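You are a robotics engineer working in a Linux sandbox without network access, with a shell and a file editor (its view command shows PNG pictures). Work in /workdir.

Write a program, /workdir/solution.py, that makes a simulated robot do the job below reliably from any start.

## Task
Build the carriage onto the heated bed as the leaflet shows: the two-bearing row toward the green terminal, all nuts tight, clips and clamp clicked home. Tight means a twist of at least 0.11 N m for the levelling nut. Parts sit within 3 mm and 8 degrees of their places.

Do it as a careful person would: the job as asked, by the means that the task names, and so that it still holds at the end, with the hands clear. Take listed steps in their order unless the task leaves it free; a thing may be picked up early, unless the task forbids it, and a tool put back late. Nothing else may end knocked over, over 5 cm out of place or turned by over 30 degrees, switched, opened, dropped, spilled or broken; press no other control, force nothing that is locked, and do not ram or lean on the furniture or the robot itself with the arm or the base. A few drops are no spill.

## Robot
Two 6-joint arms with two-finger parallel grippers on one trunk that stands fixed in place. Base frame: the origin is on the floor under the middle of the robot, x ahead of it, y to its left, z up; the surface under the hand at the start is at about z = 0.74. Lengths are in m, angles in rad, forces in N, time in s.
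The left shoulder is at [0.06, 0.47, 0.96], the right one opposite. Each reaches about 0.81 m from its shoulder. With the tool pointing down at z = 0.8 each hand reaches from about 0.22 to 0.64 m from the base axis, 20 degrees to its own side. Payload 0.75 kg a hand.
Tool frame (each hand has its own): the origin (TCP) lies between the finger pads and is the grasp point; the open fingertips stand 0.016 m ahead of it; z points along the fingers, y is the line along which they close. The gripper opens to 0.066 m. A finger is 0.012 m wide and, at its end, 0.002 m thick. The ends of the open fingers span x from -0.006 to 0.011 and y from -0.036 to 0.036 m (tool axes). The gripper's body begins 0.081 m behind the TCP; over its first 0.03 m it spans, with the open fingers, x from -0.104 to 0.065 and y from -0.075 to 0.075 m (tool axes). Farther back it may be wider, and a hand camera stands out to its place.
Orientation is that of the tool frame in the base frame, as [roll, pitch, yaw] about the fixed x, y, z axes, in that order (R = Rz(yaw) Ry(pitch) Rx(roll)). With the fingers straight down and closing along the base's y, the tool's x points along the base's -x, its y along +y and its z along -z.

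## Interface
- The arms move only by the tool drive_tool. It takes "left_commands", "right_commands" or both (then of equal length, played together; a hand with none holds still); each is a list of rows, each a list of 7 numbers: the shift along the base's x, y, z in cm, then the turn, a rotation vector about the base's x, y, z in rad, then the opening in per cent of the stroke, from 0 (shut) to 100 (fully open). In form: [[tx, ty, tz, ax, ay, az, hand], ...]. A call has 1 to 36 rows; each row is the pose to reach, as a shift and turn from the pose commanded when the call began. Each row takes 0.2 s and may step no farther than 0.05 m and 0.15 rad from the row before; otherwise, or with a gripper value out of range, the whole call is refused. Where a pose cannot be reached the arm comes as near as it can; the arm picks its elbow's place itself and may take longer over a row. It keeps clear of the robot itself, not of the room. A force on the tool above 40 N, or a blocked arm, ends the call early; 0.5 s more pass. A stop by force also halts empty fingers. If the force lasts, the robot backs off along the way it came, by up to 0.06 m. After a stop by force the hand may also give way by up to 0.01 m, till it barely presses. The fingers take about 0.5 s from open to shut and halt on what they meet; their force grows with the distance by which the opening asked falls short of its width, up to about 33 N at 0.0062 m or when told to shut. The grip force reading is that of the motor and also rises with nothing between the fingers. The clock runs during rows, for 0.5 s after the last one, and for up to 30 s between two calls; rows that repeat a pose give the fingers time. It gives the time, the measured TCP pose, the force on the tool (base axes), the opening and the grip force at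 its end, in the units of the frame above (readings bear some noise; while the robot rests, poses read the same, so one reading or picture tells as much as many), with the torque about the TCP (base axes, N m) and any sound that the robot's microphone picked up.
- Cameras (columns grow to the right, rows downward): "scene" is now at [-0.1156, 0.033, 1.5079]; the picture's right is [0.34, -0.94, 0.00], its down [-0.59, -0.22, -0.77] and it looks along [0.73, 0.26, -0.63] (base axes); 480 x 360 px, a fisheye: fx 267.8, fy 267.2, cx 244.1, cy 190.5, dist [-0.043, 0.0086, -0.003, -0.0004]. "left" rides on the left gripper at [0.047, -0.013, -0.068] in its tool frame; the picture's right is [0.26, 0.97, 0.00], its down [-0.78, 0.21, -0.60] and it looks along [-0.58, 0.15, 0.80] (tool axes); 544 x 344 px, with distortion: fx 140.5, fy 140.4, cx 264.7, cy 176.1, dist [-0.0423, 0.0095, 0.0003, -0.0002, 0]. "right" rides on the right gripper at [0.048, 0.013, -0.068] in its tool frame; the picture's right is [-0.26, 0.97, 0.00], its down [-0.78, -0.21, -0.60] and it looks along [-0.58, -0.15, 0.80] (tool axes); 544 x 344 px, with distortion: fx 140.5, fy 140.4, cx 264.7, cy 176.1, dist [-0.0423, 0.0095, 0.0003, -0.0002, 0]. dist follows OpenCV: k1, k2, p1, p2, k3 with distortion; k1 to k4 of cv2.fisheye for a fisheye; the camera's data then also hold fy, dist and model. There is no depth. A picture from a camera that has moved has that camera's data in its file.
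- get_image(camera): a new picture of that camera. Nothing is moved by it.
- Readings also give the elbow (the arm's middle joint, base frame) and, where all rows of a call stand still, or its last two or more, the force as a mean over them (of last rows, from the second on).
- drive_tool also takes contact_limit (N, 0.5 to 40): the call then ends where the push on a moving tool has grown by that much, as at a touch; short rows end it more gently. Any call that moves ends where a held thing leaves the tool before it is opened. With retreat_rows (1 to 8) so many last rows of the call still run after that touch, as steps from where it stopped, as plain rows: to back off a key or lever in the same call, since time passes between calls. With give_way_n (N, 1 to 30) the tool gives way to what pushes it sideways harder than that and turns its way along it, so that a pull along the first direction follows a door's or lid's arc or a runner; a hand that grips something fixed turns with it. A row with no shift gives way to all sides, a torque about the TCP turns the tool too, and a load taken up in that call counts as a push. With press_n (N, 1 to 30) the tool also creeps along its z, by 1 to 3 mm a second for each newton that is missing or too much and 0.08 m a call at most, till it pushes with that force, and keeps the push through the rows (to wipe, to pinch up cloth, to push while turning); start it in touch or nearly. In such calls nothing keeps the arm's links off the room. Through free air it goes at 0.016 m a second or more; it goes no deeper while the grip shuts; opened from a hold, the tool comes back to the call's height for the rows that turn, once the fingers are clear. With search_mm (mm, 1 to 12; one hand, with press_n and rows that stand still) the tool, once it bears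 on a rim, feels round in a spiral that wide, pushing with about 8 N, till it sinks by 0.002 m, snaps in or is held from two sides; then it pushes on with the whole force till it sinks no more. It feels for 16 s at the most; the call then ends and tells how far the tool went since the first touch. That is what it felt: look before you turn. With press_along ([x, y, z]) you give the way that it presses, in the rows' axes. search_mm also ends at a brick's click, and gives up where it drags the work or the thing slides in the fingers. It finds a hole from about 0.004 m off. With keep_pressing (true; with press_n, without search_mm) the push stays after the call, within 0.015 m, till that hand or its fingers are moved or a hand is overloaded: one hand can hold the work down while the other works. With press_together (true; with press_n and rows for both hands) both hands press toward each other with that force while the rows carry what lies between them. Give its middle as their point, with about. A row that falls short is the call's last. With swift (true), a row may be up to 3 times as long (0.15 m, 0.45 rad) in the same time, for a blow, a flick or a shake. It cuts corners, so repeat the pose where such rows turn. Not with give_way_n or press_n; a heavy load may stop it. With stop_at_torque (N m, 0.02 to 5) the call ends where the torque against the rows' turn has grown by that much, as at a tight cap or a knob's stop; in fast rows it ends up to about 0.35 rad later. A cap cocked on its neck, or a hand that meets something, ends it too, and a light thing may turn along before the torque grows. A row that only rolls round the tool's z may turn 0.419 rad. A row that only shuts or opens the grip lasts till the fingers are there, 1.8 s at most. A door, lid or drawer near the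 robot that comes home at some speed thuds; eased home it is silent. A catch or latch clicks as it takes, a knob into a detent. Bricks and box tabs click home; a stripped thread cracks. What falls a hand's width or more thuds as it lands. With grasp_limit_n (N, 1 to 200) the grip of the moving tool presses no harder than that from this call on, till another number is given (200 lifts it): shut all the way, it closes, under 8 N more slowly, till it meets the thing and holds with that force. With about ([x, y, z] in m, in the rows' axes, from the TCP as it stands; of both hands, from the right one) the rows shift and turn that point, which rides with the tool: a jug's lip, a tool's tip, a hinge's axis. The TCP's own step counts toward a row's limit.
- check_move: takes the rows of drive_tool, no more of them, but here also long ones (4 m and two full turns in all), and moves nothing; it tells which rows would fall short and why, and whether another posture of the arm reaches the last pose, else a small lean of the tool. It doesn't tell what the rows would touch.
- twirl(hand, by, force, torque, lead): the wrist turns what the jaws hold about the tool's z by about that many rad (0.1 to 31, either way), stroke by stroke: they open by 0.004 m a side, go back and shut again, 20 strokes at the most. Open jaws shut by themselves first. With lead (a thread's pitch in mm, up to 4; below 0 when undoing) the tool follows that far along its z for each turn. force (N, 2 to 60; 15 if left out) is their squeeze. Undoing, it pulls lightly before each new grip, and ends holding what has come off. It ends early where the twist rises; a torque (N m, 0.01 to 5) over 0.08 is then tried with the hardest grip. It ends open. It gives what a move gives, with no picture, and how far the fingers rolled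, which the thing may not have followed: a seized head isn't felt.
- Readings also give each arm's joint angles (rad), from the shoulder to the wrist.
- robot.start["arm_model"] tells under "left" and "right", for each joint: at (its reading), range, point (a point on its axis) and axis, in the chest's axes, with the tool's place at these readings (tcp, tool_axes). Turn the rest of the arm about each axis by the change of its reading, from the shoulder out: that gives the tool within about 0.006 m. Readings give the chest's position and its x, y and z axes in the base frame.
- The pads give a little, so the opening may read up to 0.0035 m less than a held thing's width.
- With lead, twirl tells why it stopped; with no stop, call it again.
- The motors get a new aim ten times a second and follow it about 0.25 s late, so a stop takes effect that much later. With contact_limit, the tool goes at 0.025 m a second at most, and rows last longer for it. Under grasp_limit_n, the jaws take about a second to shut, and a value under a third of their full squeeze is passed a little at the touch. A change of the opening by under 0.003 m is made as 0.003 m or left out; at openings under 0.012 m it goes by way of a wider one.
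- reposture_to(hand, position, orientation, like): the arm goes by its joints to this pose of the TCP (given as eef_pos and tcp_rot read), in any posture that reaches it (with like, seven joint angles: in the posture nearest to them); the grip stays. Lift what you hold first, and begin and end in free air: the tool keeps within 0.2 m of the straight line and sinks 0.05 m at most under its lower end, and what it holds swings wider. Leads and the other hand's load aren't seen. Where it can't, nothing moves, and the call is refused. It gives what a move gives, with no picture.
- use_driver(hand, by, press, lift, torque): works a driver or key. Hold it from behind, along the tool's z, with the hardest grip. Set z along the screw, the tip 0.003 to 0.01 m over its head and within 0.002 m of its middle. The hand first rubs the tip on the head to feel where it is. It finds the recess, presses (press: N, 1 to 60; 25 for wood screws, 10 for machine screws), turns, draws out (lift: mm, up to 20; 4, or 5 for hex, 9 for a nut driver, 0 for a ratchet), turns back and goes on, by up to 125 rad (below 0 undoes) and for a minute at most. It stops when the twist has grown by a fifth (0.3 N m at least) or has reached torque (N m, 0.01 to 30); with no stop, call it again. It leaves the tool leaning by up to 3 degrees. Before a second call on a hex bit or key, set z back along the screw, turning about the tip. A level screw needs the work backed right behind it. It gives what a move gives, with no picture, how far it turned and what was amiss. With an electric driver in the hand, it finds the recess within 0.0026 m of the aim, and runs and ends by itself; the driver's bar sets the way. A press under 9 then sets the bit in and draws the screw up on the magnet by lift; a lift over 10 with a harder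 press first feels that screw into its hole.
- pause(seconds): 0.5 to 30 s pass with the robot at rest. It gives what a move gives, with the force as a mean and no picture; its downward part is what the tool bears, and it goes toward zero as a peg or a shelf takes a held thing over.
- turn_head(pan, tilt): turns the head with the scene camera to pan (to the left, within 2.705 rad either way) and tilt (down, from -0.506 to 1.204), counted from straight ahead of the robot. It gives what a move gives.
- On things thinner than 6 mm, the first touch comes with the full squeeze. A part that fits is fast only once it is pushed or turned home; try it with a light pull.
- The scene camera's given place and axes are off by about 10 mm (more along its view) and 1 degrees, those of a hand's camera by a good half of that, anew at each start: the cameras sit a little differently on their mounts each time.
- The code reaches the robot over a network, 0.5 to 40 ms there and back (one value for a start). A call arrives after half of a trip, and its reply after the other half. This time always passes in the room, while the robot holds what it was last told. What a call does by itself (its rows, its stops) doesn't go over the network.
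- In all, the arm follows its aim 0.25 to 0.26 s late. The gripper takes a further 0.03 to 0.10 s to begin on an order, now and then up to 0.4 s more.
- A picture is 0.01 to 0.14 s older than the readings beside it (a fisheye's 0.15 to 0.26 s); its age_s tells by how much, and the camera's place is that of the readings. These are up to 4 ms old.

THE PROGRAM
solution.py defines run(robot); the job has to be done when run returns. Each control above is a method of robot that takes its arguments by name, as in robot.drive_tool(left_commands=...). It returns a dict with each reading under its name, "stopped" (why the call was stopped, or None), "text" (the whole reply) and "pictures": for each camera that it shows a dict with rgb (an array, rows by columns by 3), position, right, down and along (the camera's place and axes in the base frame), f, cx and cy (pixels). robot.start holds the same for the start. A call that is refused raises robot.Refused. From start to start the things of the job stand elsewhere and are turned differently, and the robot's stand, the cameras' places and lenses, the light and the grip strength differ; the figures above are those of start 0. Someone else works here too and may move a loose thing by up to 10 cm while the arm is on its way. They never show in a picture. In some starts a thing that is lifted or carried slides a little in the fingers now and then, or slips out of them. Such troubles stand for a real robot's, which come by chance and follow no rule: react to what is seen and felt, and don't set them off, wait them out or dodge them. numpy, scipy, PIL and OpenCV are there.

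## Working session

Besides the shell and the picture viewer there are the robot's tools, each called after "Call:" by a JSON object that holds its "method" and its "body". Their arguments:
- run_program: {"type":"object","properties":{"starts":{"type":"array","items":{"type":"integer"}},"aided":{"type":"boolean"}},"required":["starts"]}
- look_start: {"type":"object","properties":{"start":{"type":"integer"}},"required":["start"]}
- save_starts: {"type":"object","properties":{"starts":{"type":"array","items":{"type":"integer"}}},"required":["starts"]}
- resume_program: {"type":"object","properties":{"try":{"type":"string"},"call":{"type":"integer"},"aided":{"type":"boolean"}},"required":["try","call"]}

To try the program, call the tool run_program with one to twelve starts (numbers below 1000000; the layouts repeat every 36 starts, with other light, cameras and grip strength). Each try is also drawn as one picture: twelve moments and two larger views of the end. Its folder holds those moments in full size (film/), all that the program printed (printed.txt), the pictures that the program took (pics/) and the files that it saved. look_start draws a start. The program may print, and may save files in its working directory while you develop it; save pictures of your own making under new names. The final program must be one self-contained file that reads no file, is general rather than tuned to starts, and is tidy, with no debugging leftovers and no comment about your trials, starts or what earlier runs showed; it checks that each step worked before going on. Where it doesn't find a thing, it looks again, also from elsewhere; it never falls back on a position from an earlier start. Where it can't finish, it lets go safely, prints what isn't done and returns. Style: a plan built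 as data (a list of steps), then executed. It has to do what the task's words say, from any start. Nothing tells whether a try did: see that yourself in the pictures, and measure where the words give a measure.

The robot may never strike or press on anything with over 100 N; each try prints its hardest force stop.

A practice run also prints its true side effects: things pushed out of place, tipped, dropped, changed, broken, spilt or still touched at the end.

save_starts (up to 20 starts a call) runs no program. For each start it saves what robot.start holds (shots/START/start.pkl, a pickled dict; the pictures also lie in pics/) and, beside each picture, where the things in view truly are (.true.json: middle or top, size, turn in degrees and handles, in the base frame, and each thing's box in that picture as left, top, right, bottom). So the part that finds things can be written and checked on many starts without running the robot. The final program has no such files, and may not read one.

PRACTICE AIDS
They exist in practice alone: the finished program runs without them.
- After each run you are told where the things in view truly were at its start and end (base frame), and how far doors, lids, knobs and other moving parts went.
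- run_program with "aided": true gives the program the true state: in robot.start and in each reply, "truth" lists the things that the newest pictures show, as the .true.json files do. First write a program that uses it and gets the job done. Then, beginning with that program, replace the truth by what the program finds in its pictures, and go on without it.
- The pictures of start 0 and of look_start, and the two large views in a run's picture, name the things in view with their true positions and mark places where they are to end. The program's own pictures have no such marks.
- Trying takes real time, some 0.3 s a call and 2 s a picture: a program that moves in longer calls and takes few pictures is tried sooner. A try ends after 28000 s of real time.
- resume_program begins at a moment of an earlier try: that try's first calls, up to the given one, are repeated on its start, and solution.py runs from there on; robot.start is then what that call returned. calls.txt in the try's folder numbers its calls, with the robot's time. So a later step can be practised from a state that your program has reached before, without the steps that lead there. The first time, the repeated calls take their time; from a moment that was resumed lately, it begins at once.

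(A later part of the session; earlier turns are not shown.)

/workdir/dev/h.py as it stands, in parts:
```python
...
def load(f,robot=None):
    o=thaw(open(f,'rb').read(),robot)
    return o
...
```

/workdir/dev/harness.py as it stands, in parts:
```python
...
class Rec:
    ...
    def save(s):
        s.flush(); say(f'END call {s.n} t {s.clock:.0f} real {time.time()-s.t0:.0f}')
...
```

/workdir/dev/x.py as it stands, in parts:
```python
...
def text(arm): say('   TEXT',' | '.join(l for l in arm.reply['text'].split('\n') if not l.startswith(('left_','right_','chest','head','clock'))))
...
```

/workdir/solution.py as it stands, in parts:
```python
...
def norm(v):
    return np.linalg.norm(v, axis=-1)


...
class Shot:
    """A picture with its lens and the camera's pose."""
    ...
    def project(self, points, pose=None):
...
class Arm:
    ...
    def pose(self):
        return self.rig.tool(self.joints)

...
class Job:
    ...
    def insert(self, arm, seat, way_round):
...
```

Call:
{"method": "run_program", "body": {"starts": [198,201,202,203,204,205,206,207,208,209,210]}}

```text
start 198: the program ran to its end; ended at 2015 s after 1145 calls; force stops 0; side effects: none; picture: runs/072_start198/film.png
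truly, at the start (base frame, m): heated bed middle [0.521, 0.037, 0.76], turned -91.0 degrees; carriage plate middle [0.498, 0.251, 0.762], turned -93.0 degrees; silicone spacer middle [0.296, 0.037, 0.749], turned 31.0 degrees; silicone spacer middle [0.303, 0.224, 0.749], turned 171.0 degrees; silicone spacer middle [0.386, 0.241, 0.749], turned 97.0 degrees; silicone spacer middle [0.299, -0.069, 0.749], turned 47.0 degrees; linear bearing middle [0.347, -0.187, 0.752], turned -179.0 degrees; linear bearing middle [0.387, -0.186, 0.752], turned -179.0 degrees; linear bearing middle [0.427, -0.185, 0.752], turned -179.0 degrees; levelling nut middle [0.286, -0.233, 0.748], turned -71.0 degrees; levelling nut middle [0.486, -0.219, 0.748], turned 135.0 degrees; levelling nut middle [0.479, -0.119, 0.748], turned 156.0 degrees; levelling nut middle [0.645, -0.261, 0.748], turned -130.0 degrees; bearing clip middle [0.377, 0.131, 0.747], turned 158.0 degrees; bearing clip middle [0.616, -0.184, 0.747], turned -22.0 degrees; bearing clip middle [0.543, -0.1, 0.747], turned 165.0 degrees
truly, at the end (base frame, m): heated bed middle [0.375, 0.003, 0.76], turned -90.0 degrees; carriage plate middle [0.376, 0.004, 0.77], turned -90.0 degrees; silicone spacer middle [0.306, 0.074, 0.753], turned 105.0 degrees; silicone spacer middle [0.304, -0.066, 0.753], turned -45.0 degrees; silicone spacer middle [0.446, 0.073, 0.753], turned -64.0 degrees; silicone spacer middle [0.444, -0.067, 0.753], turned -158.0 degrees; linear bearing middle [0.405, -0.025, 0.777], turned 0.0 degrees; linear bearing middle [0.345, 0.004, 0.777], turned 0.0 degrees; linear bearing middle [0.405, 0.033, 0.777], turned 0.0 degrees; levelling nut middle [0.305, -0.066, 0.774], turned -111.0 degrees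; levelling nut middle [0.306, 0.074, 0.774], turned -31.0 degrees; levelling nut middle [0.445, -0.067, 0.774], turned -120.0 degrees; levelling nut middle [0.446, 0.073, 0.774], turned -74.0 degrees; bearing clip middle [0.406, -0.025, 0.778], turned 90.0 degrees; bearing clip middle [0.346, 0.004, 0.778], turned -90.0 degrees; bearing clip middle [0.406, 0.033, 0.778], turned -91.0 degrees
put on the plate: stopped in row 14 (left hand): the held thing left the tool; the commanded pose is now the measured one
clear the bed of stray parts: stopped in row 8 (left hand): the held thing left the tool; the commanded pose is now the measured one
lay in bearing 2: stopped in row 5 (right hand): the held thing left the tool; the commanded pose is now the measured one
lay in bearing 3: a bearing did not go onto its seat
The carriage is built.

start 201: the program ran to its end; ended at 1432 s after 801 calls; force stops 0; side effects: none; picture: runs/072_start201/film.png
truly, at the start (base frame, m): heated bed middle [0.501, -0.09, 0.76], turned -89.0 degrees; carriage plate middle [0.551, 0.119, 0.762], turned -76.0 degrees; silicone spacer middle [0.336, -0.117, 0.749], turned 100.0 degrees; silicone spacer middle [0.382, -0.003, 0.749], turned 87.0 degrees; silicone spacer middle [0.651, -0.096, 0.749], turned 125.0 degrees; silicone spacer middle [0.307, 0.061, 0.749], turned -102.0 degrees; linear bearing middle [0.435, -0.302, 0.752], turned -176.0 degrees; linear bearing middle [0.475, -0.299, 0.752], turned -176.0 degrees; linear bearing middle [0.515, -0.296, 0.752], turned -176.0 degrees; levelling nut middle [0.412, 0.071, 0.748], turned 103.0 degrees; levelling nut middle [0.365, -0.262, 0.748], turned -126.0 degrees; levelling nut middle [0.635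, -0.205, 0.748], turned 156.0 degrees; levelling nut middle [0.745, -0.291, 0.748], turned 82.0 degrees; bearing clip middle [0.397, 0.151, 0.747], turned 125.0 degrees; bearing clip middle [0.69, -0.24, 0.747], turned -1.0 degrees; bearing clip middle [0.304, -0.071, 0.747], turned 5.0 degrees
truly, at the end (base frame, m): heated bed middle [0.366, -0.126, 0.76], turned -95.0 degrees; carriage plate middle [0.366, -0.126, 0.77], turned -95.0 degrees; silicone spacer middle [0.302, -0.05, 0.753], turned -141.0 degrees; linear bearing middle [0.336, -0.124, 0.777], turned -5.0 degrees; levelling nut middle [0.301, -0.05, 0.774], turned -166.0 degrees; levelling nut middle [0.441, -0.061, 0.774], turned -118.0 degrees; levelling nut middle [0.43, -0.201, 0.774], turned -36.0 degrees; levelling nut middle [0.29, -0.19, 0.774], turned 143.0 degrees; bearing clip middle [0.336, -0.123, 0.778], turned 86.0 degrees; belt clamp middle [0.366, -0.126, 0.775], turned 85.0 degrees; orange terminal block middle [0.355, -0.425, 0.75], turned -97.0 degrees; green terminal block middle [0.355, -0.485, 0.75], turned -82.0 degrees; green stepper driver middle [0.42, -0.425, 0.746], turned -99.0 degrees; red stepper driver middle [0.42, -0.485, 0.746], turned -84.0 degrees; white stepper driver middle [0.48, -0.425, 0.746], turned -78.0 degrees; bearing cradle middle [0.471, -0.3, 0.745], turned -86.0 degrees
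The carriage is built.

start 202: the program ran to its end; ended at 1344 s after 784 calls; force stops 0; side effects: none; picture: runs/072_start202/film.png
truly, at the start (base frame, m): heated bed middle [0.528, -0.031, 0.76], turned -91.0 degrees; carriage plate middle [0.509, 0.201, 0.762], turned -106.0 degrees; silicone spacer middle [0.398, -0.136, 0.749], turned 143.0 degrees; silicone spacer middle [0.373, 0.245, 0.749], turned 49.0 degrees; silicone spacer middle [0.432, -0.152, 0.749], turned -175.0 degrees; linear bearing middle [0.34, -0.234, 0.752], turned 179.0 degrees; linear bearing middle [0.38, -0.235, 0.752], turned 179.0 degrees; linear bearing middle [0.42, -0.236, 0.752], turned 179.0 degrees; levelling nut middle [0.366, -0.074, 0.748], turned -116.0 degrees; levelling nut middle [0.566, -0.232, 0.748], turned -85.0 degrees; levelling nut middle [0.517, -0.32, 0.748], turned -95.0 degrees; levelling nut middle [0.659, -0.336, 0.748], turned -77.0 degrees; bearing clip middle [0.508, -0.175, 0.747], turned 36.0 degrees; bearing clip middle [0.315, 0.007, 0.747], turned 9.0 degrees; bearing clip middle [0.4, -0.333, 0.747], turned -93.0 degrees; belt clamp middle [0.36, 0.137, 0.746], turned 169.0 degrees
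truly, at the end (base frame, m): heated bed middle [0.376, 0.017, 0.76], turned -97.0 degrees; carriage plate middle [0.376, 0.018, 0.77], turned -97.0 degrees; silicone spacer middle [0.298, -0.044, 0.753], turned 160.0 degrees; silicone spacer middle [0.315, 0.095, 0.753], turned 40.0 degrees; silicone spacer middle [0.437, -0.061, 0.753], turned -46.0 degrees; silicone spacer middle [0.453, 0.079, 0.753], turned 45.0 degrees; linear bearing middle [0.41, 0.044, 0.777], turned -7.0 degrees; linear bearing middle [0.402, -0.015, 0.777], turned -8.0 degrees; linear bearing middle [0.347, 0.022, 0.777], turned -7.0 degrees; levelling nut middle [0.298, -0.044, 0.774], turned -172.0 degrees; levelling nut middle [0.437, -0.061, 0.774], turned -111.0 degrees; levelling nut middle [0.315, 0.095, 0.774], turned 83.0 degrees; levelling nut middle [0.454, 0.078, 0.774], turned -55.0 degrees; bearing clip middle [0.409, 0.043, 0.778], turned -97.0 degrees; bearing clip middle [0.402, -0.014, 0.778], turned 83.0 degrees; bearing clip middle [0.346, 0.022, 0.778], turned -97.0 degrees
The carriage is built.

start 203: the program ran to its end; ended at 1422 s after 822 calls; force stops 0; side effects: none; picture: runs/072_start203/film.png
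truly, at the start (base frame, m): heated bed middle [0.541, -0.013, 0.76], turned -88.0 degrees; carriage plate middle [0.533, 0.194, 0.762], turned -96.0 degrees; silicone spacer middle [0.388, 0.063, 0.749], turned -58.0 degrees; silicone spacer middle [0.322, 0.23, 0.749], turned 174.0 degrees; silicone spacer middle [0.404, 0.178, 0.749], turned 78.0 degrees; silicone spacer middle [0.419, -0.063, 0.749], turned 35.0 degrees; linear bearing middle [0.328, -0.113, 0.752], turned 170.0 degrees; linear bearing middle [0.367, -0.121, 0.752], turned 170.0 degrees; linear bearing middle [0.406, -0.128, 0.752], turned 170.0 degrees; levelling nut middle [0.479, -0.268, 0.748], turned 96.0 degrees; levelling nut middle [0.335, -0.3, 0.748], turned 162.0 degrees; levelling nut middle [0.446, -0.206, 0.748], turned 109.0 degrees; levelling nut middle [0.669, -0.293, 0.748], turned 15.0 degrees; bearing clip middle [0.389, 0.005, 0.747], turned -49.0 degrees; bearing clip middle [0.374, -0.222, 0.747], turned 24.0 degrees; bearing clip middle [0.3, 0.134, 0.747], turned 121.0 degrees
truly, at the end (base frame, m): heated bed middle [0.364, 0.034, 0.76], turned -108.0 degrees; carriage plate middle [0.364, 0.035, 0.77], turned -108.0 degrees; silicone spacer middle [0.276, -0.011, 0.753], turned -156.0 degrees; silicone spacer middle [0.452, 0.079, 0.753], turned -140.0 degrees; silicone spacer middle [0.408, -0.055, 0.753], turned 15.0 degrees; linear bearing middle [0.335, 0.045, 0.777], turned -18.0 degrees; linear bearing middle [0.402, 0.052, 0.777], turned -18.0 degrees; linear bearing middle [0.384, -0.002, 0.777], turned -18.0 degrees; levelling nut middle [0.275, -0.011, 0.774], turned 79.0 degrees; levelling nut middle [0.452, 0.078, 0.774], turned -37.0 degrees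; levelling nut middle [0.408, -0.055, 0.774], turned -141.0 degrees; levelling nut middle [0.319, 0.122, 0.774], turned 23.0 degrees; bearing clip middle [0.401, 0.053, 0.778], turned -108.0 degrees; bearing clip middle [0.383, -0.002, 0.778], turned 72.0 degrees; bearing clip middle [0.335, 0.044, 0.778], turned 72.0 degrees; belt clamp middle [0.364, 0.035, 0.775], turned 72.0 degrees
The carriage is built.

start 204: the program ran to its end; ended at 1698 s after 973 calls; force stops 0; side effects: none; picture: runs/072_start204/film.png
truly, at the start (base frame, m): heated bed middle [0.594, 0.066, 0.76], turned -14.0 degrees; carriage plate middle [0.622, 0.292, 0.762], turned -101.0 degrees; silicone spacer middle [0.394, 0.307, 0.749], turned -24.0 degrees; silicone spacer middle [0.383, 0.034, 0.749], turned 92.0 degrees; silicone spacer middle [0.402, 0.235, 0.749], turned 155.0 degrees; silicone spacer middle [0.343, 0.253, 0.749], turned 72.0 degrees; linear bearing middle [0.427, -0.127, 0.752], turned 173.0 degrees; linear bearing middle [0.467, -0.132, 0.752], turned 173.0 degrees; linear bearing middle [0.506, -0.137, 0.752], turned 173.0 degrees; levelling nut middle [0.417, -0.016, 0.748], turned -171.0 degrees; levelling nut middle [0.452, -0.219, 0.748], turned 84.0 degrees; levelling nut middle [0.624, -0.22, 0.748], turned 174.0 degrees; levelling nut middle [0.62, -0.091, 0.748], turned -160.0 degrees; bearing clip middle [0.437, 0.333, 0.747], turned -30.0 degrees; bearing clip middle [0.603, -0.154, 0.747], turned 19.0 degrees; bearing clip middle [0.489, 0.259, 0.747], turned -129.0 degrees
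truly, at the end (base frame, m): heated bed middle [0.411, 0.015, 0.76], turned -12.0 degrees; carriage plate middle [0.411, 0.014, 0.77], turned -12.0 degrees; silicone spacer middle [0.493, 0.07, 0.753], turned -11.0 degrees; silicone spacer middle [0.328, -0.039, 0.753], turned -49.0 degrees; linear bearing middle [0.446, 0.038, 0.777], turned 78.0 degrees; linear bearing middle [0.388, 0.05, 0.777], turned -102.0 degrees; linear bearing middle [0.405, -0.015, 0.777], turned 78.0 degrees; levelling nut middle [0.328, -0.039, 0.774], turned -25.0 degrees; levelling nut middle [0.356, 0.098, 0.774], turned -114.0 degrees; levelling nut middle [0.465, -0.068, 0.774], turned 89.0 degrees; levelling nut middle [0.493, 0.07, 0.774], turned -164.0 degrees; bearing clip middle [0.446, 0.038, 0.778], turned 168.0 degrees; bearing clip middle [0.389, 0.05, 0.778], turned 168.0 degrees; bearing clip middle [0.405, -0.015, 0.778], turned 168.0 degrees; belt clamp middle [0.411, 0.014, 0.775], turned -12.0 degrees; green terminal block middle [0.405, -0.335, 0.75], turned -82.0 degrees
put on spacer 3: a spacer is no longer where it was
put on nut 3: the plate is no longer where it was
The carriage is built.

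start 205: the program ran to its end; ended at 1729 s after 1008 calls; force stops 0; side effects: none; picture: runs/072_start205/film.png
truly, at the start (base frame, m): heated bed middle [0.521, -0.008, 0.76], turned -119.0 degrees; carriage plate middle [0.551, 0.224, 0.762], turned -88.0 degrees; silicone spacer middle [0.377, 0.277, 0.749], turned -64.0 degrees; silicone spacer middle [0.363, 0.2, 0.749], turned -112.0 degrees; silicone spacer middle [0.327, 0.138, 0.749], turned 69.0 degrees; silicone spacer middle [0.425, 0.213, 0.749], turned 51.0 degrees; linear bearing middle [0.326, -0.199, 0.752], turned 179.0 degrees; linear bearing middle [0.366, -0.2, 0.752], turned 179.0 degrees; linear bearing middle [0.406, -0.201, 0.752], turned 179.0 degrees; levelling nut middle [0.404, -0.274, 0.748], turned -158.0 degrees; levelling nut middle [0.482, -0.217, 0.748], turned 171.0 degrees; levelling nut middle [0.707, -0.223, 0.748], turned -20.0 degrees; levelling nut middle [0.642, -0.202, 0.748], turned -159.0 degrees; bearing clip middle [0.369, -0.004, 0.747], turned 8.0 degrees; bearing clip middle [0.33, -0.129, 0.747], turned -49.0 degrees; bearing clip middle [0.368, 0.123, 0.747], turned -5.0 degrees
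truly, at the end (base frame, m): heated bed middle [0.387, 0.005, 0.76], turned -93.0 degrees; carriage plate middle [0.387, 0.005, 0.77], turned -93.0 degrees; silicone spacer middle [0.321, 0.079, 0.753], turned -112.0 degrees; silicone spacer middle [0.314, -0.061, 0.753], turned 20.0 degrees; silicone spacer middle [0.453, -0.068, 0.753], turned -24.0 degrees; silicone spacer middle [0.461, 0.072, 0.753], turned -112.0 degrees; linear bearing middle [0.417, -0.026, 0.777], turned 178.0 degrees; linear bearing middle [0.357, 0.007, 0.777], turned -2.0 degrees; linear bearing middle [0.419, 0.033, 0.777], turned -2.0 degrees; levelling nut middle [0.321, 0.078, 0.774], turned 19.0 degrees; levelling nut middle [0.454, -0.068, 0.774], turned -114.0 degrees; levelling nut middle [0.461, 0.072, 0.774], turned -72.0 degrees; levelling nut middle [0.314, -0.061, 0.774], turned -21.0 degrees; bearing clip middle [0.357, 0.006, 0.778], turned -93.0 degrees; bearing clip middle [0.419, 0.033, 0.778], turned -93.0 degrees; bearing clip middle [0.416, -0.025, 0.778], turned 88.0 degrees
click home the belt clamp: a clamp did not go onto its seat
click home the belt clamp: a clamp is no longer where it was
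The carriage is built.

start 206: the program ran to its end; ended at 1299 s after 761 calls; force stops 0; side effects: none; picture: runs/072_start206/film.png
truly, at the start (base frame, m): heated bed middle [0.49, -0.035, 0.76], turned -90.0 degrees; carriage plate middle [0.547, 0.185, 0.762], turned -88.0 degrees; silicone spacer middle [0.274, -0.032, 0.749], turned -54.0 degrees; silicone spacer middle [0.337, 0.235, 0.749], turned 33.0 degrees; silicone spacer middle [0.634, 0.049, 0.749], turned -78.0 degrees; silicone spacer middle [0.303, -0.122, 0.749], turned 46.0 degrees; linear bearing middle [0.384, -0.198, 0.752], turned 158.0 degrees; linear bearing middle [0.421, -0.213, 0.752], turned 158.0 degrees; linear bearing middle [0.458, -0.228, 0.752], turned 158.0 degrees; levelling nut middle [0.325, -0.011, 0.748], turned 73.0 degrees; levelling nut middle [0.599, -0.208, 0.748], turned -46.0 degrees; levelling nut middle [0.497, -0.291, 0.748], turned 14.0 degrees; levelling nut middle [0.301, -0.27, 0.748], turned 27.0 degrees; bearing clip middle [0.317, 0.056, 0.747], turned -62.0 degrees; bearing clip middle [0.431, 0.14, 0.747], turned -171.0 degrees; bearing clip middle [0.356, -0.104, 0.747], turned -90.0 degrees
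truly, at the end (base frame, m): heated bed middle [0.395, 0.009, 0.76], turned -88.0 degrees; carriage plate middle [0.396, 0.009, 0.77], turned -89.0 degrees; silicone spacer middle [0.324, 0.077, 0.753], turned 129.0 degrees; silicone spacer middle [0.327, -0.064, 0.753], turned 48.0 degrees; linear bearing middle [0.365, 0.008, 0.777], turned 2.0 degrees; linear bearing middle [0.425, 0.039, 0.777], turned 2.0 degrees; linear bearing middle [0.426, -0.02, 0.777], turned -178.0 degrees; levelling nut middle [0.463, 0.081, 0.774], turned -50.0 degrees; levelling nut middle [0.323, 0.076, 0.774], turned 24.0 degrees; levelling nut middle [0.467, -0.059, 0.774], turned 131.0 degrees; levelling nut middle [0.327, -0.064, 0.774], turned -79.0 degrees; bearing clip middle [0.425, 0.039, 0.778], turned 92.0 degrees; bearing clip middle [0.426, -0.019, 0.778], turned 92.0 degrees; bearing clip middle [0.366, 0.008, 0.778], turned -89.0 degrees; belt clamp middle [0.396, 0.009, 0.775], turned 91.0 degrees; orange terminal block middle [0.305, -0.375, 0.75], turned -97.0 degrees
The carriage is built.

start 207: the program ran to its end; ended at 1301 s after 762 calls; force stops 0; side effects: none; picture: runs/072_start207/film.png
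truly, at the start (base frame, m): heated bed middle [0.478, -0.066, 0.76], turned -88.0 degrees; carriage plate middle [0.512, 0.148, 0.762], turned -93.0 degrees; silicone spacer middle [0.29, 0.108, 0.749], turned -97.0 degrees; silicone spacer middle [0.386, 0.173, 0.749], turned -115.0 degrees; silicone spacer middle [0.353, -0.022, 0.749], turned 127.0 degrees; silicone spacer middle [0.366, 0.133, 0.749], turned 70.0 degrees; linear bearing middle [0.314, -0.286, 0.752], turned 163.0 degrees; linear bearing middle [0.352, -0.298, 0.752], turned 163.0 degrees; linear bearing middle [0.391, -0.309, 0.752], turned 163.0 degrees; levelling nut middle [0.285, -0.145, 0.748], turned -113.0 degrees; levelling nut middle [0.511, -0.359, 0.748], turned -87.0 degrees; levelling nut middle [0.469, -0.237, 0.748], turned -85.0 degrees; levelling nut middle [0.451, -0.373, 0.748], turned 12.0 degrees; bearing clip middle [0.292, 0.012, 0.747], turned -26.0 degrees; bearing clip middle [0.356, -0.221, 0.747], turned 100.0 degrees; bearing clip middle [0.572, -0.199, 0.747], turned 69.0 degrees
truly, at the end (base frame, m): heated bed middle [0.35, -0.017, 0.76], turned -95.0 degrees; carriage plate middle [0.35, -0.017, 0.77], turned -95.0 degrees; silicone spacer middle [0.413, -0.093, 0.753], turned 33.0 degrees; silicone spacer middle [0.274, -0.079, 0.753], turned 13.0 degrees; silicone spacer middle [0.287, 0.06, 0.753], turned 55.0 degrees; silicone spacer middle [0.426, 0.047, 0.753], turned -161.0 degrees; linear bearing middle [0.383, 0.009, 0.777], turned -5.0 degrees; linear bearing middle [0.32, -0.015, 0.777], turned 174.0 degrees; linear bearing middle [0.378, -0.049, 0.777], turned 175.0 degrees; levelling nut middle [0.413, -0.093, 0.774], turned 139.0 degrees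; levelling nut middle [0.287, 0.059, 0.774], turned 111.0 degrees; levelling nut middle [0.274, -0.08, 0.774], turned -97.0 degrees; levelling nut middle [0.427, 0.046, 0.774], turned 125.0 degrees; bearing clip middle [0.32, -0.014, 0.778], turned 85.0 degrees; bearing clip middle [0.383, 0.009, 0.778], turned -95.0 degrees; bearing clip middle [0.377, -0.049, 0.778], turned -96.0 degrees
The carriage is built.

start 208: the program ran to its end; ended at 1593 s after 906 calls; force stops 0; side effects: none; picture: runs/072_start208/film.png
truly, at the start (base frame, m): heated bed middle [0.501, 0.034, 0.76], turned -87.0 degrees; carriage plate middle [0.46, 0.26, 0.762], turned -90.0 degrees; silicone spacer middle [0.28, -0.064, 0.749], turned 130.0 degrees; silicone spacer middle [0.263, 0.245, 0.749], turned -119.0 degrees; silicone spacer middle [0.305, 0.257, 0.749], turned 127.0 degrees; silicone spacer middle [0.373, -0.004, 0.749], turned 78.0 degrees; linear bearing middle [0.42, -0.21, 0.752], turned -176.0 degrees; linear bearing middle [0.46, -0.207, 0.752], turned -176.0 degrees; linear bearing middle [0.5, -0.204, 0.752], turned -176.0 degrees; levelling nut middle [0.326, -0.223, 0.748], turned 87.0 degrees; levelling nut middle [0.283, -0.118, 0.748], turned 160.0 degrees; levelling nut middle [0.357, -0.086, 0.748], turned 162.0 degrees; levelling nut middle [0.549, -0.129, 0.748], turned -23.0 degrees; bearing clip middle [0.27, 0.121, 0.747], turned -99.0 degrees; bearing clip middle [0.332, 0.094, 0.747], turned -31.0 degrees; bearing clip middle [0.641, -0.206, 0.747], turned 79.0 degrees
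truly, at the end (base frame, m): heated bed middle [0.385, 0.005, 0.76], turned -90.0 degrees; carriage plate middle [0.384, 0.004, 0.77], turned -90.0 degrees; silicone spacer middle [0.454, -0.066, 0.753], turned -52.0 degrees; silicone spacer middle [0.314, -0.064, 0.753], turned 14.0 degrees; silicone spacer middle [0.314, 0.075, 0.753], turned 75.0 degrees; linear bearing middle [0.414, -0.025, 0.777], turned 0.0 degrees; linear bearing middle [0.354, 0.004, 0.777], turned 0.0 degrees; linear bearing middle [0.414, 0.033, 0.777], turned 1.0 degrees; levelling nut middle [0.315, 0.075, 0.774], turned -75.0 degrees; levelling nut middle [0.455, 0.074, 0.774], turned 75.0 degrees; levelling nut middle [0.454, -0.066, 0.774], turned -39.0 degrees; levelling nut middle [0.314, -0.065, 0.774], turned 30.0 degrees; bearing clip middle [0.414, 0.033, 0.778], turned 90.0 degrees; bearing clip middle [0.414, -0.025, 0.778], turned 90.0 degrees; bearing clip middle [0.354, 0.004, 0.778], turned -90.0 degrees; belt clamp middle [0.384, 0.004, 0.775], turned 90.0 degrees
click home the belt clamp: a clamp is no longer where it was
The carriage is built.

start 209: the program ran to its end; ended at 1339 s after 804 calls; force stops 0; side effects: none; picture: runs/072_start209/film.png
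truly, at the start (base frame, m): heated bed middle [0.513, 0.016, 0.76], turned -89.0 degrees; carriage plate middle [0.516, 0.239, 0.762], turned -110.0 degrees; silicone spacer middle [0.321, 0.201, 0.749], turned 13.0 degrees; silicone spacer middle [0.378, 0.274, 0.749], turned 100.0 degrees; silicone spacer middle [0.371, 0.175, 0.749], turned 69.0 degrees; silicone spacer middle [0.319, 0.273, 0.749], turned -17.0 degrees; linear bearing middle [0.304, -0.198, 0.752], turned 173.0 degrees; linear bearing middle [0.344, -0.203, 0.752], turned 173.0 degrees; linear bearing middle [0.384, -0.208, 0.752], turned 173.0 degrees; levelling nut middle [0.303, 0.128, 0.748], turned 121.0 degrees; levelling nut middle [0.299, -0.274, 0.748], turned 167.0 degrees; levelling nut middle [0.454, -0.259, 0.748], turned 69.0 degrees; levelling nut middle [0.469, -0.187, 0.748], turned 113.0 degrees; bearing clip middle [0.492, -0.13, 0.747], turned -83.0 degrees; bearing clip middle [0.35, 0.048, 0.747], turned -43.0 degrees; bearing clip middle [0.34, -0.139, 0.747], turned -118.0 degrees
truly, at the end (base frame, m): heated bed middle [0.387, 0.002, 0.76], turned -94.0 degrees; carriage plate middle [0.386, 0.003, 0.77], turned -94.0 degrees; silicone spacer middle [0.313, -0.063, 0.753], turned -130.0 degrees; silicone spacer middle [0.322, 0.077, 0.753], turned 64.0 degrees; linear bearing middle [0.415, -0.027, 0.777], turned -4.0 degrees; linear bearing middle [0.419, 0.03, 0.777], turned -2.0 degrees; linear bearing middle [0.356, 0.005, 0.777], turned -4.0 degrees; levelling nut middle [0.461, 0.067, 0.774], turned -44.0 degrees; levelling nut middle [0.452, -0.072, 0.774], turned -138.0 degrees; levelling nut middle [0.322, 0.076, 0.774], turned -118.0 degrees; levelling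 nut middle [0.313, -0.063, 0.774], turned 34.0 degrees; bearing clip middle [0.418, 0.03, 0.778], turned -94.0 degrees; bearing clip middle [0.357, 0.005, 0.778], turned -93.0 degrees; bearing clip middle [0.415, -0.028, 0.778], turned -94.0 degrees; belt clamp middle [0.386, 0.003, 0.775], turned 86.0 degrees; green terminal block middle [0.305, -0.385, 0.75], turned -82.0 degrees
lay in bearing 3: stopped in row 6 (right hand): the held thing left the tool; the commanded pose is now the measured one
look over the table: stopped in row 1 (right hand): the held thing left the tool; the commanded pose is now the measured one
The carriage is built.

start 210: the program ran to its end; ended at 1381 s after 804 calls; force stops 0; side effects: none; picture: runs/072_start210/film.png
truly, at the start (base frame, m): heated bed middle [0.521, -0.013, 0.76], turned 88.0 degrees; carriage plate middle [0.511, 0.205, 0.762], turned -80.0 degrees; silicone spacer middle [0.319, 0.098, 0.749], turned 56.0 degrees; silicone spacer middle [0.267, 0.219, 0.749], turned 69.0 degrees; silicone spacer middle [0.268, 0.007, 0.749], turned -85.0 degrees; silicone spacer middle [0.369, 0.066, 0.749], turned 124.0 degrees; linear bearing middle [0.384, -0.166, 0.752], turned 152.0 degrees; linear bearing middle [0.42, -0.184, 0.752], turned 152.0 degrees; linear bearing middle [0.455, -0.203, 0.752], turned 152.0 degrees; levelling nut middle [0.528, -0.324, 0.748], turned 2.0 degrees; levelling nut middle [0.289, -0.259, 0.748], turned 37.0 degrees; levelling nut middle [0.56, -0.173, 0.748], turned -82.0 degrees; levelling nut middle [0.593, -0.312, 0.748], turned 66.0 degrees; bearing clip middle [0.369, 0.213, 0.747], turned -19.0 degrees; bearing clip middle [0.382, 0.014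, 0.747], turned -88.0 degrees; bearing clip middle [0.638, -0.146, 0.747], turned 16.0 degrees
truly, at the end (base frame, m): heated bed middle [0.375, 0.012, 0.76], turned 86.0 degrees; carriage plate middle [0.376, 0.013, 0.77], turned 86.0 degrees; silicone spacer middle [0.311, 0.088, 0.753], turned 72.0 degrees; silicone spacer middle [0.301, -0.052, 0.753], turned -161.0 degrees; silicone spacer middle [0.44, -0.063, 0.753], turned -18.0 degrees; silicone spacer middle [0.45, 0.077, 0.753], turned -38.0 degrees; linear bearing middle [0.344, -0.014, 0.777], turned -4.0 degrees; linear bearing middle [0.406, 0.011, 0.777], turned -4.0 degrees; linear bearing middle [0.348, 0.044, 0.777], turned -4.0 degrees; levelling nut middle [0.3, -0.052, 0.774], turned -46.0 degrees; levelling nut middle [0.45, 0.077, 0.774], turned 170.0 degrees; levelling nut middle [0.44, -0.063, 0.774], turned -116.0 degrees; levelling nut middle [0.311, 0.087, 0.774], turned 149.0 degrees; bearing clip middle [0.406, 0.011, 0.778], turned 86.0 degrees; bearing clip middle [0.344, -0.014, 0.778], turned 86.0 degrees; bearing clip middle [0.349, 0.044, 0.778], turned -94.0 degrees
The carriage is built.
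```

```bash
cd /workdir; cmp solution.py old/solution_072.py && cmp solution.py runs/072_start210/solution.py && echo "solution.py is the file that ran"; cat > dev/ends.py <<'EOF'
import glob,json
import numpy as np
from PIL import Image, ImageDraw
import sys; sys.path.insert(0,'/workdir')
from solution import Shot
ends={198:(0.376,0.004),201:(0.366,-0.126),202:(0.376,0.018),205:(0.387,0.005),207:(0.35,-0.017),210:(0.376,0.013)}
rows=[]
for s,xy in ends.items():
    P=np.array([*xy,0.775])
    fs=[f for f in glob.glob(f'/workdir/runs/072_start{s}/pics/*.json') if 'scene' not in f]
    fs.sort(key=lambda f:int(f.split('/')[-1].split('_')[0]))
    tiles=[]
    for f in fs[::-1]:
        j=json.load(open(f));j['rgb']=np.array(Image.open(f[:-5]+'.png').convert('RGB'));sh=Shot(j)
        uv=sh.project(P)
        if np.linalg.norm(sh.pose.p-P)<0.22 and 100<uv[0]<444 and 20<uv[1]<260:
            u,v=uv.astype(int);v=int(np.clip(v,75,269))
            im=Image.fromarray(sh.raw[v-75:v+75,u-100:u+100]).resize((360,270),Image.LANCZOS)
            ImageDraw.Draw(im).text((3,3),f"{s} {f.split('/')[-1][:-5]} of {fs[-1].split('/')[-1].split('_')[0]}",fill='magenta');tiles.append(np.array(im))
        if len(tiles)==2: break
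    while len(tiles)<2: tiles.append(np.zeros((270,360,3),np.uint8))
    rows.append(np.hstack(tiles))
Image.fromarray(np.vstack([np.hstack(rows[i:i+2]) for i in (0,2,4)])).save('/workdir/pics/ends.png')
EOF
python3 dev/ends.py; sed -n '/def finish/,/^PLAN/p' solution.py
```

```text
solution.py is the file that ran
    def finish(self):
        """Look the carriage over and take the hands away."""
        self.find_mounted(self.view(self.bench.plate.pose.p, 4))
        self.clear_hands()
        for kind in filter(self.bench.missing, KINDS):
            raise Trouble(f"a {kind.name} is missing from the carriage")

    def clear_hands(self):
        """Let go of what is mounted, put back what is not, and take the arms away."""
        for arm in self.arms:
            arm.failed, arm.trying = arm.failed + arm.trying, []
            if arm.load and (arm.width < 0.002 or arm.load.seat is not None):
                arm.load = None
            if arm.opening == 0:
                arm.relax()
            if arm.opening == 0 and not arm.load:
                self.let_go(arm)
            if arm.pose.p[2] < TRAVEL - 0.01:
                arm.move(above(arm.pose), step=0.015)
        for arm in self.arms:
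            arm.adrift = True
            self.park(arm)
        for arm in self.arms:
            if arm.load and arm.width > 0.002:
                self.set_down(arm, arm.load.pose)
                self.park(arm)
            arm.load = None


PLAN = [("look over the table", Job.survey),
```

View /workdir/pics/ends.png

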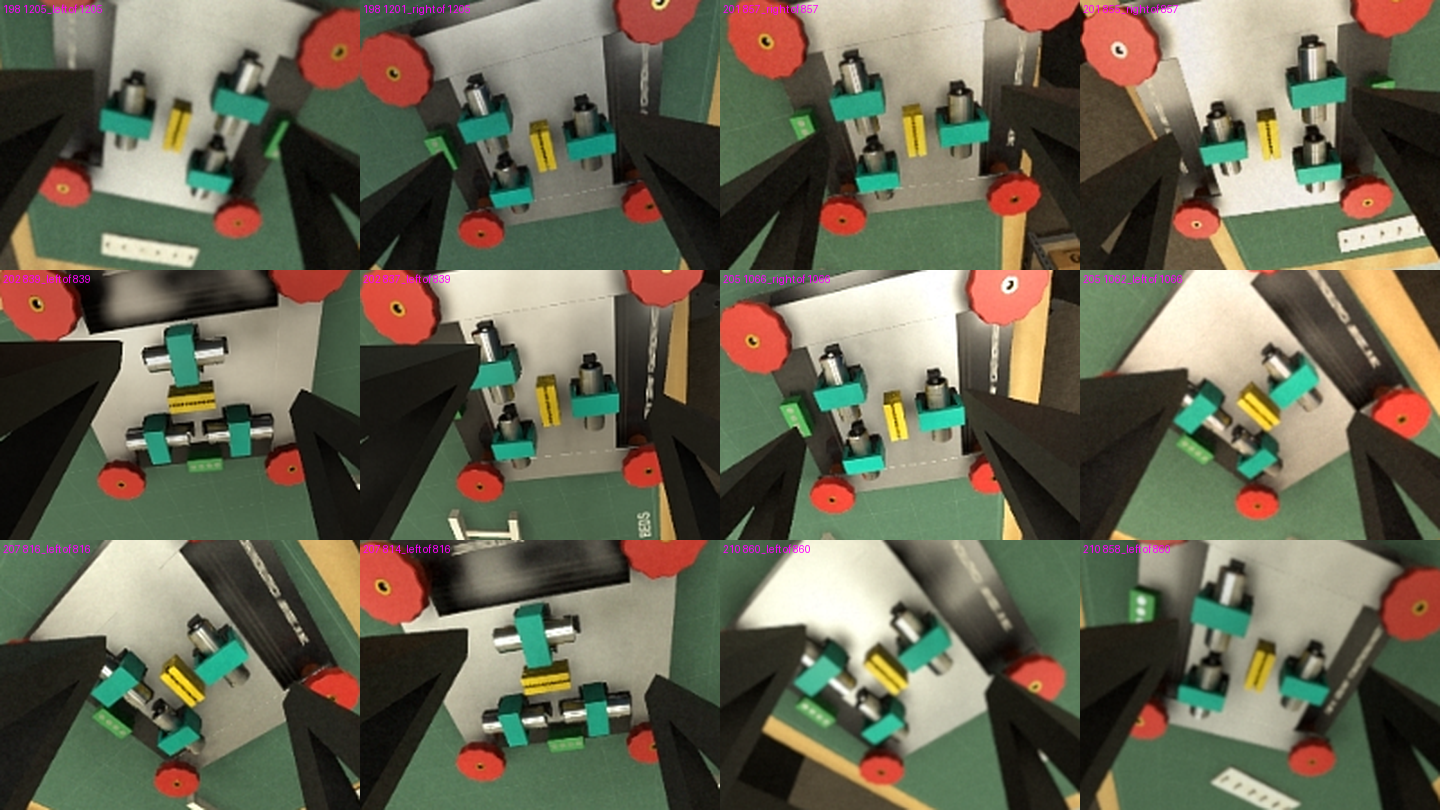

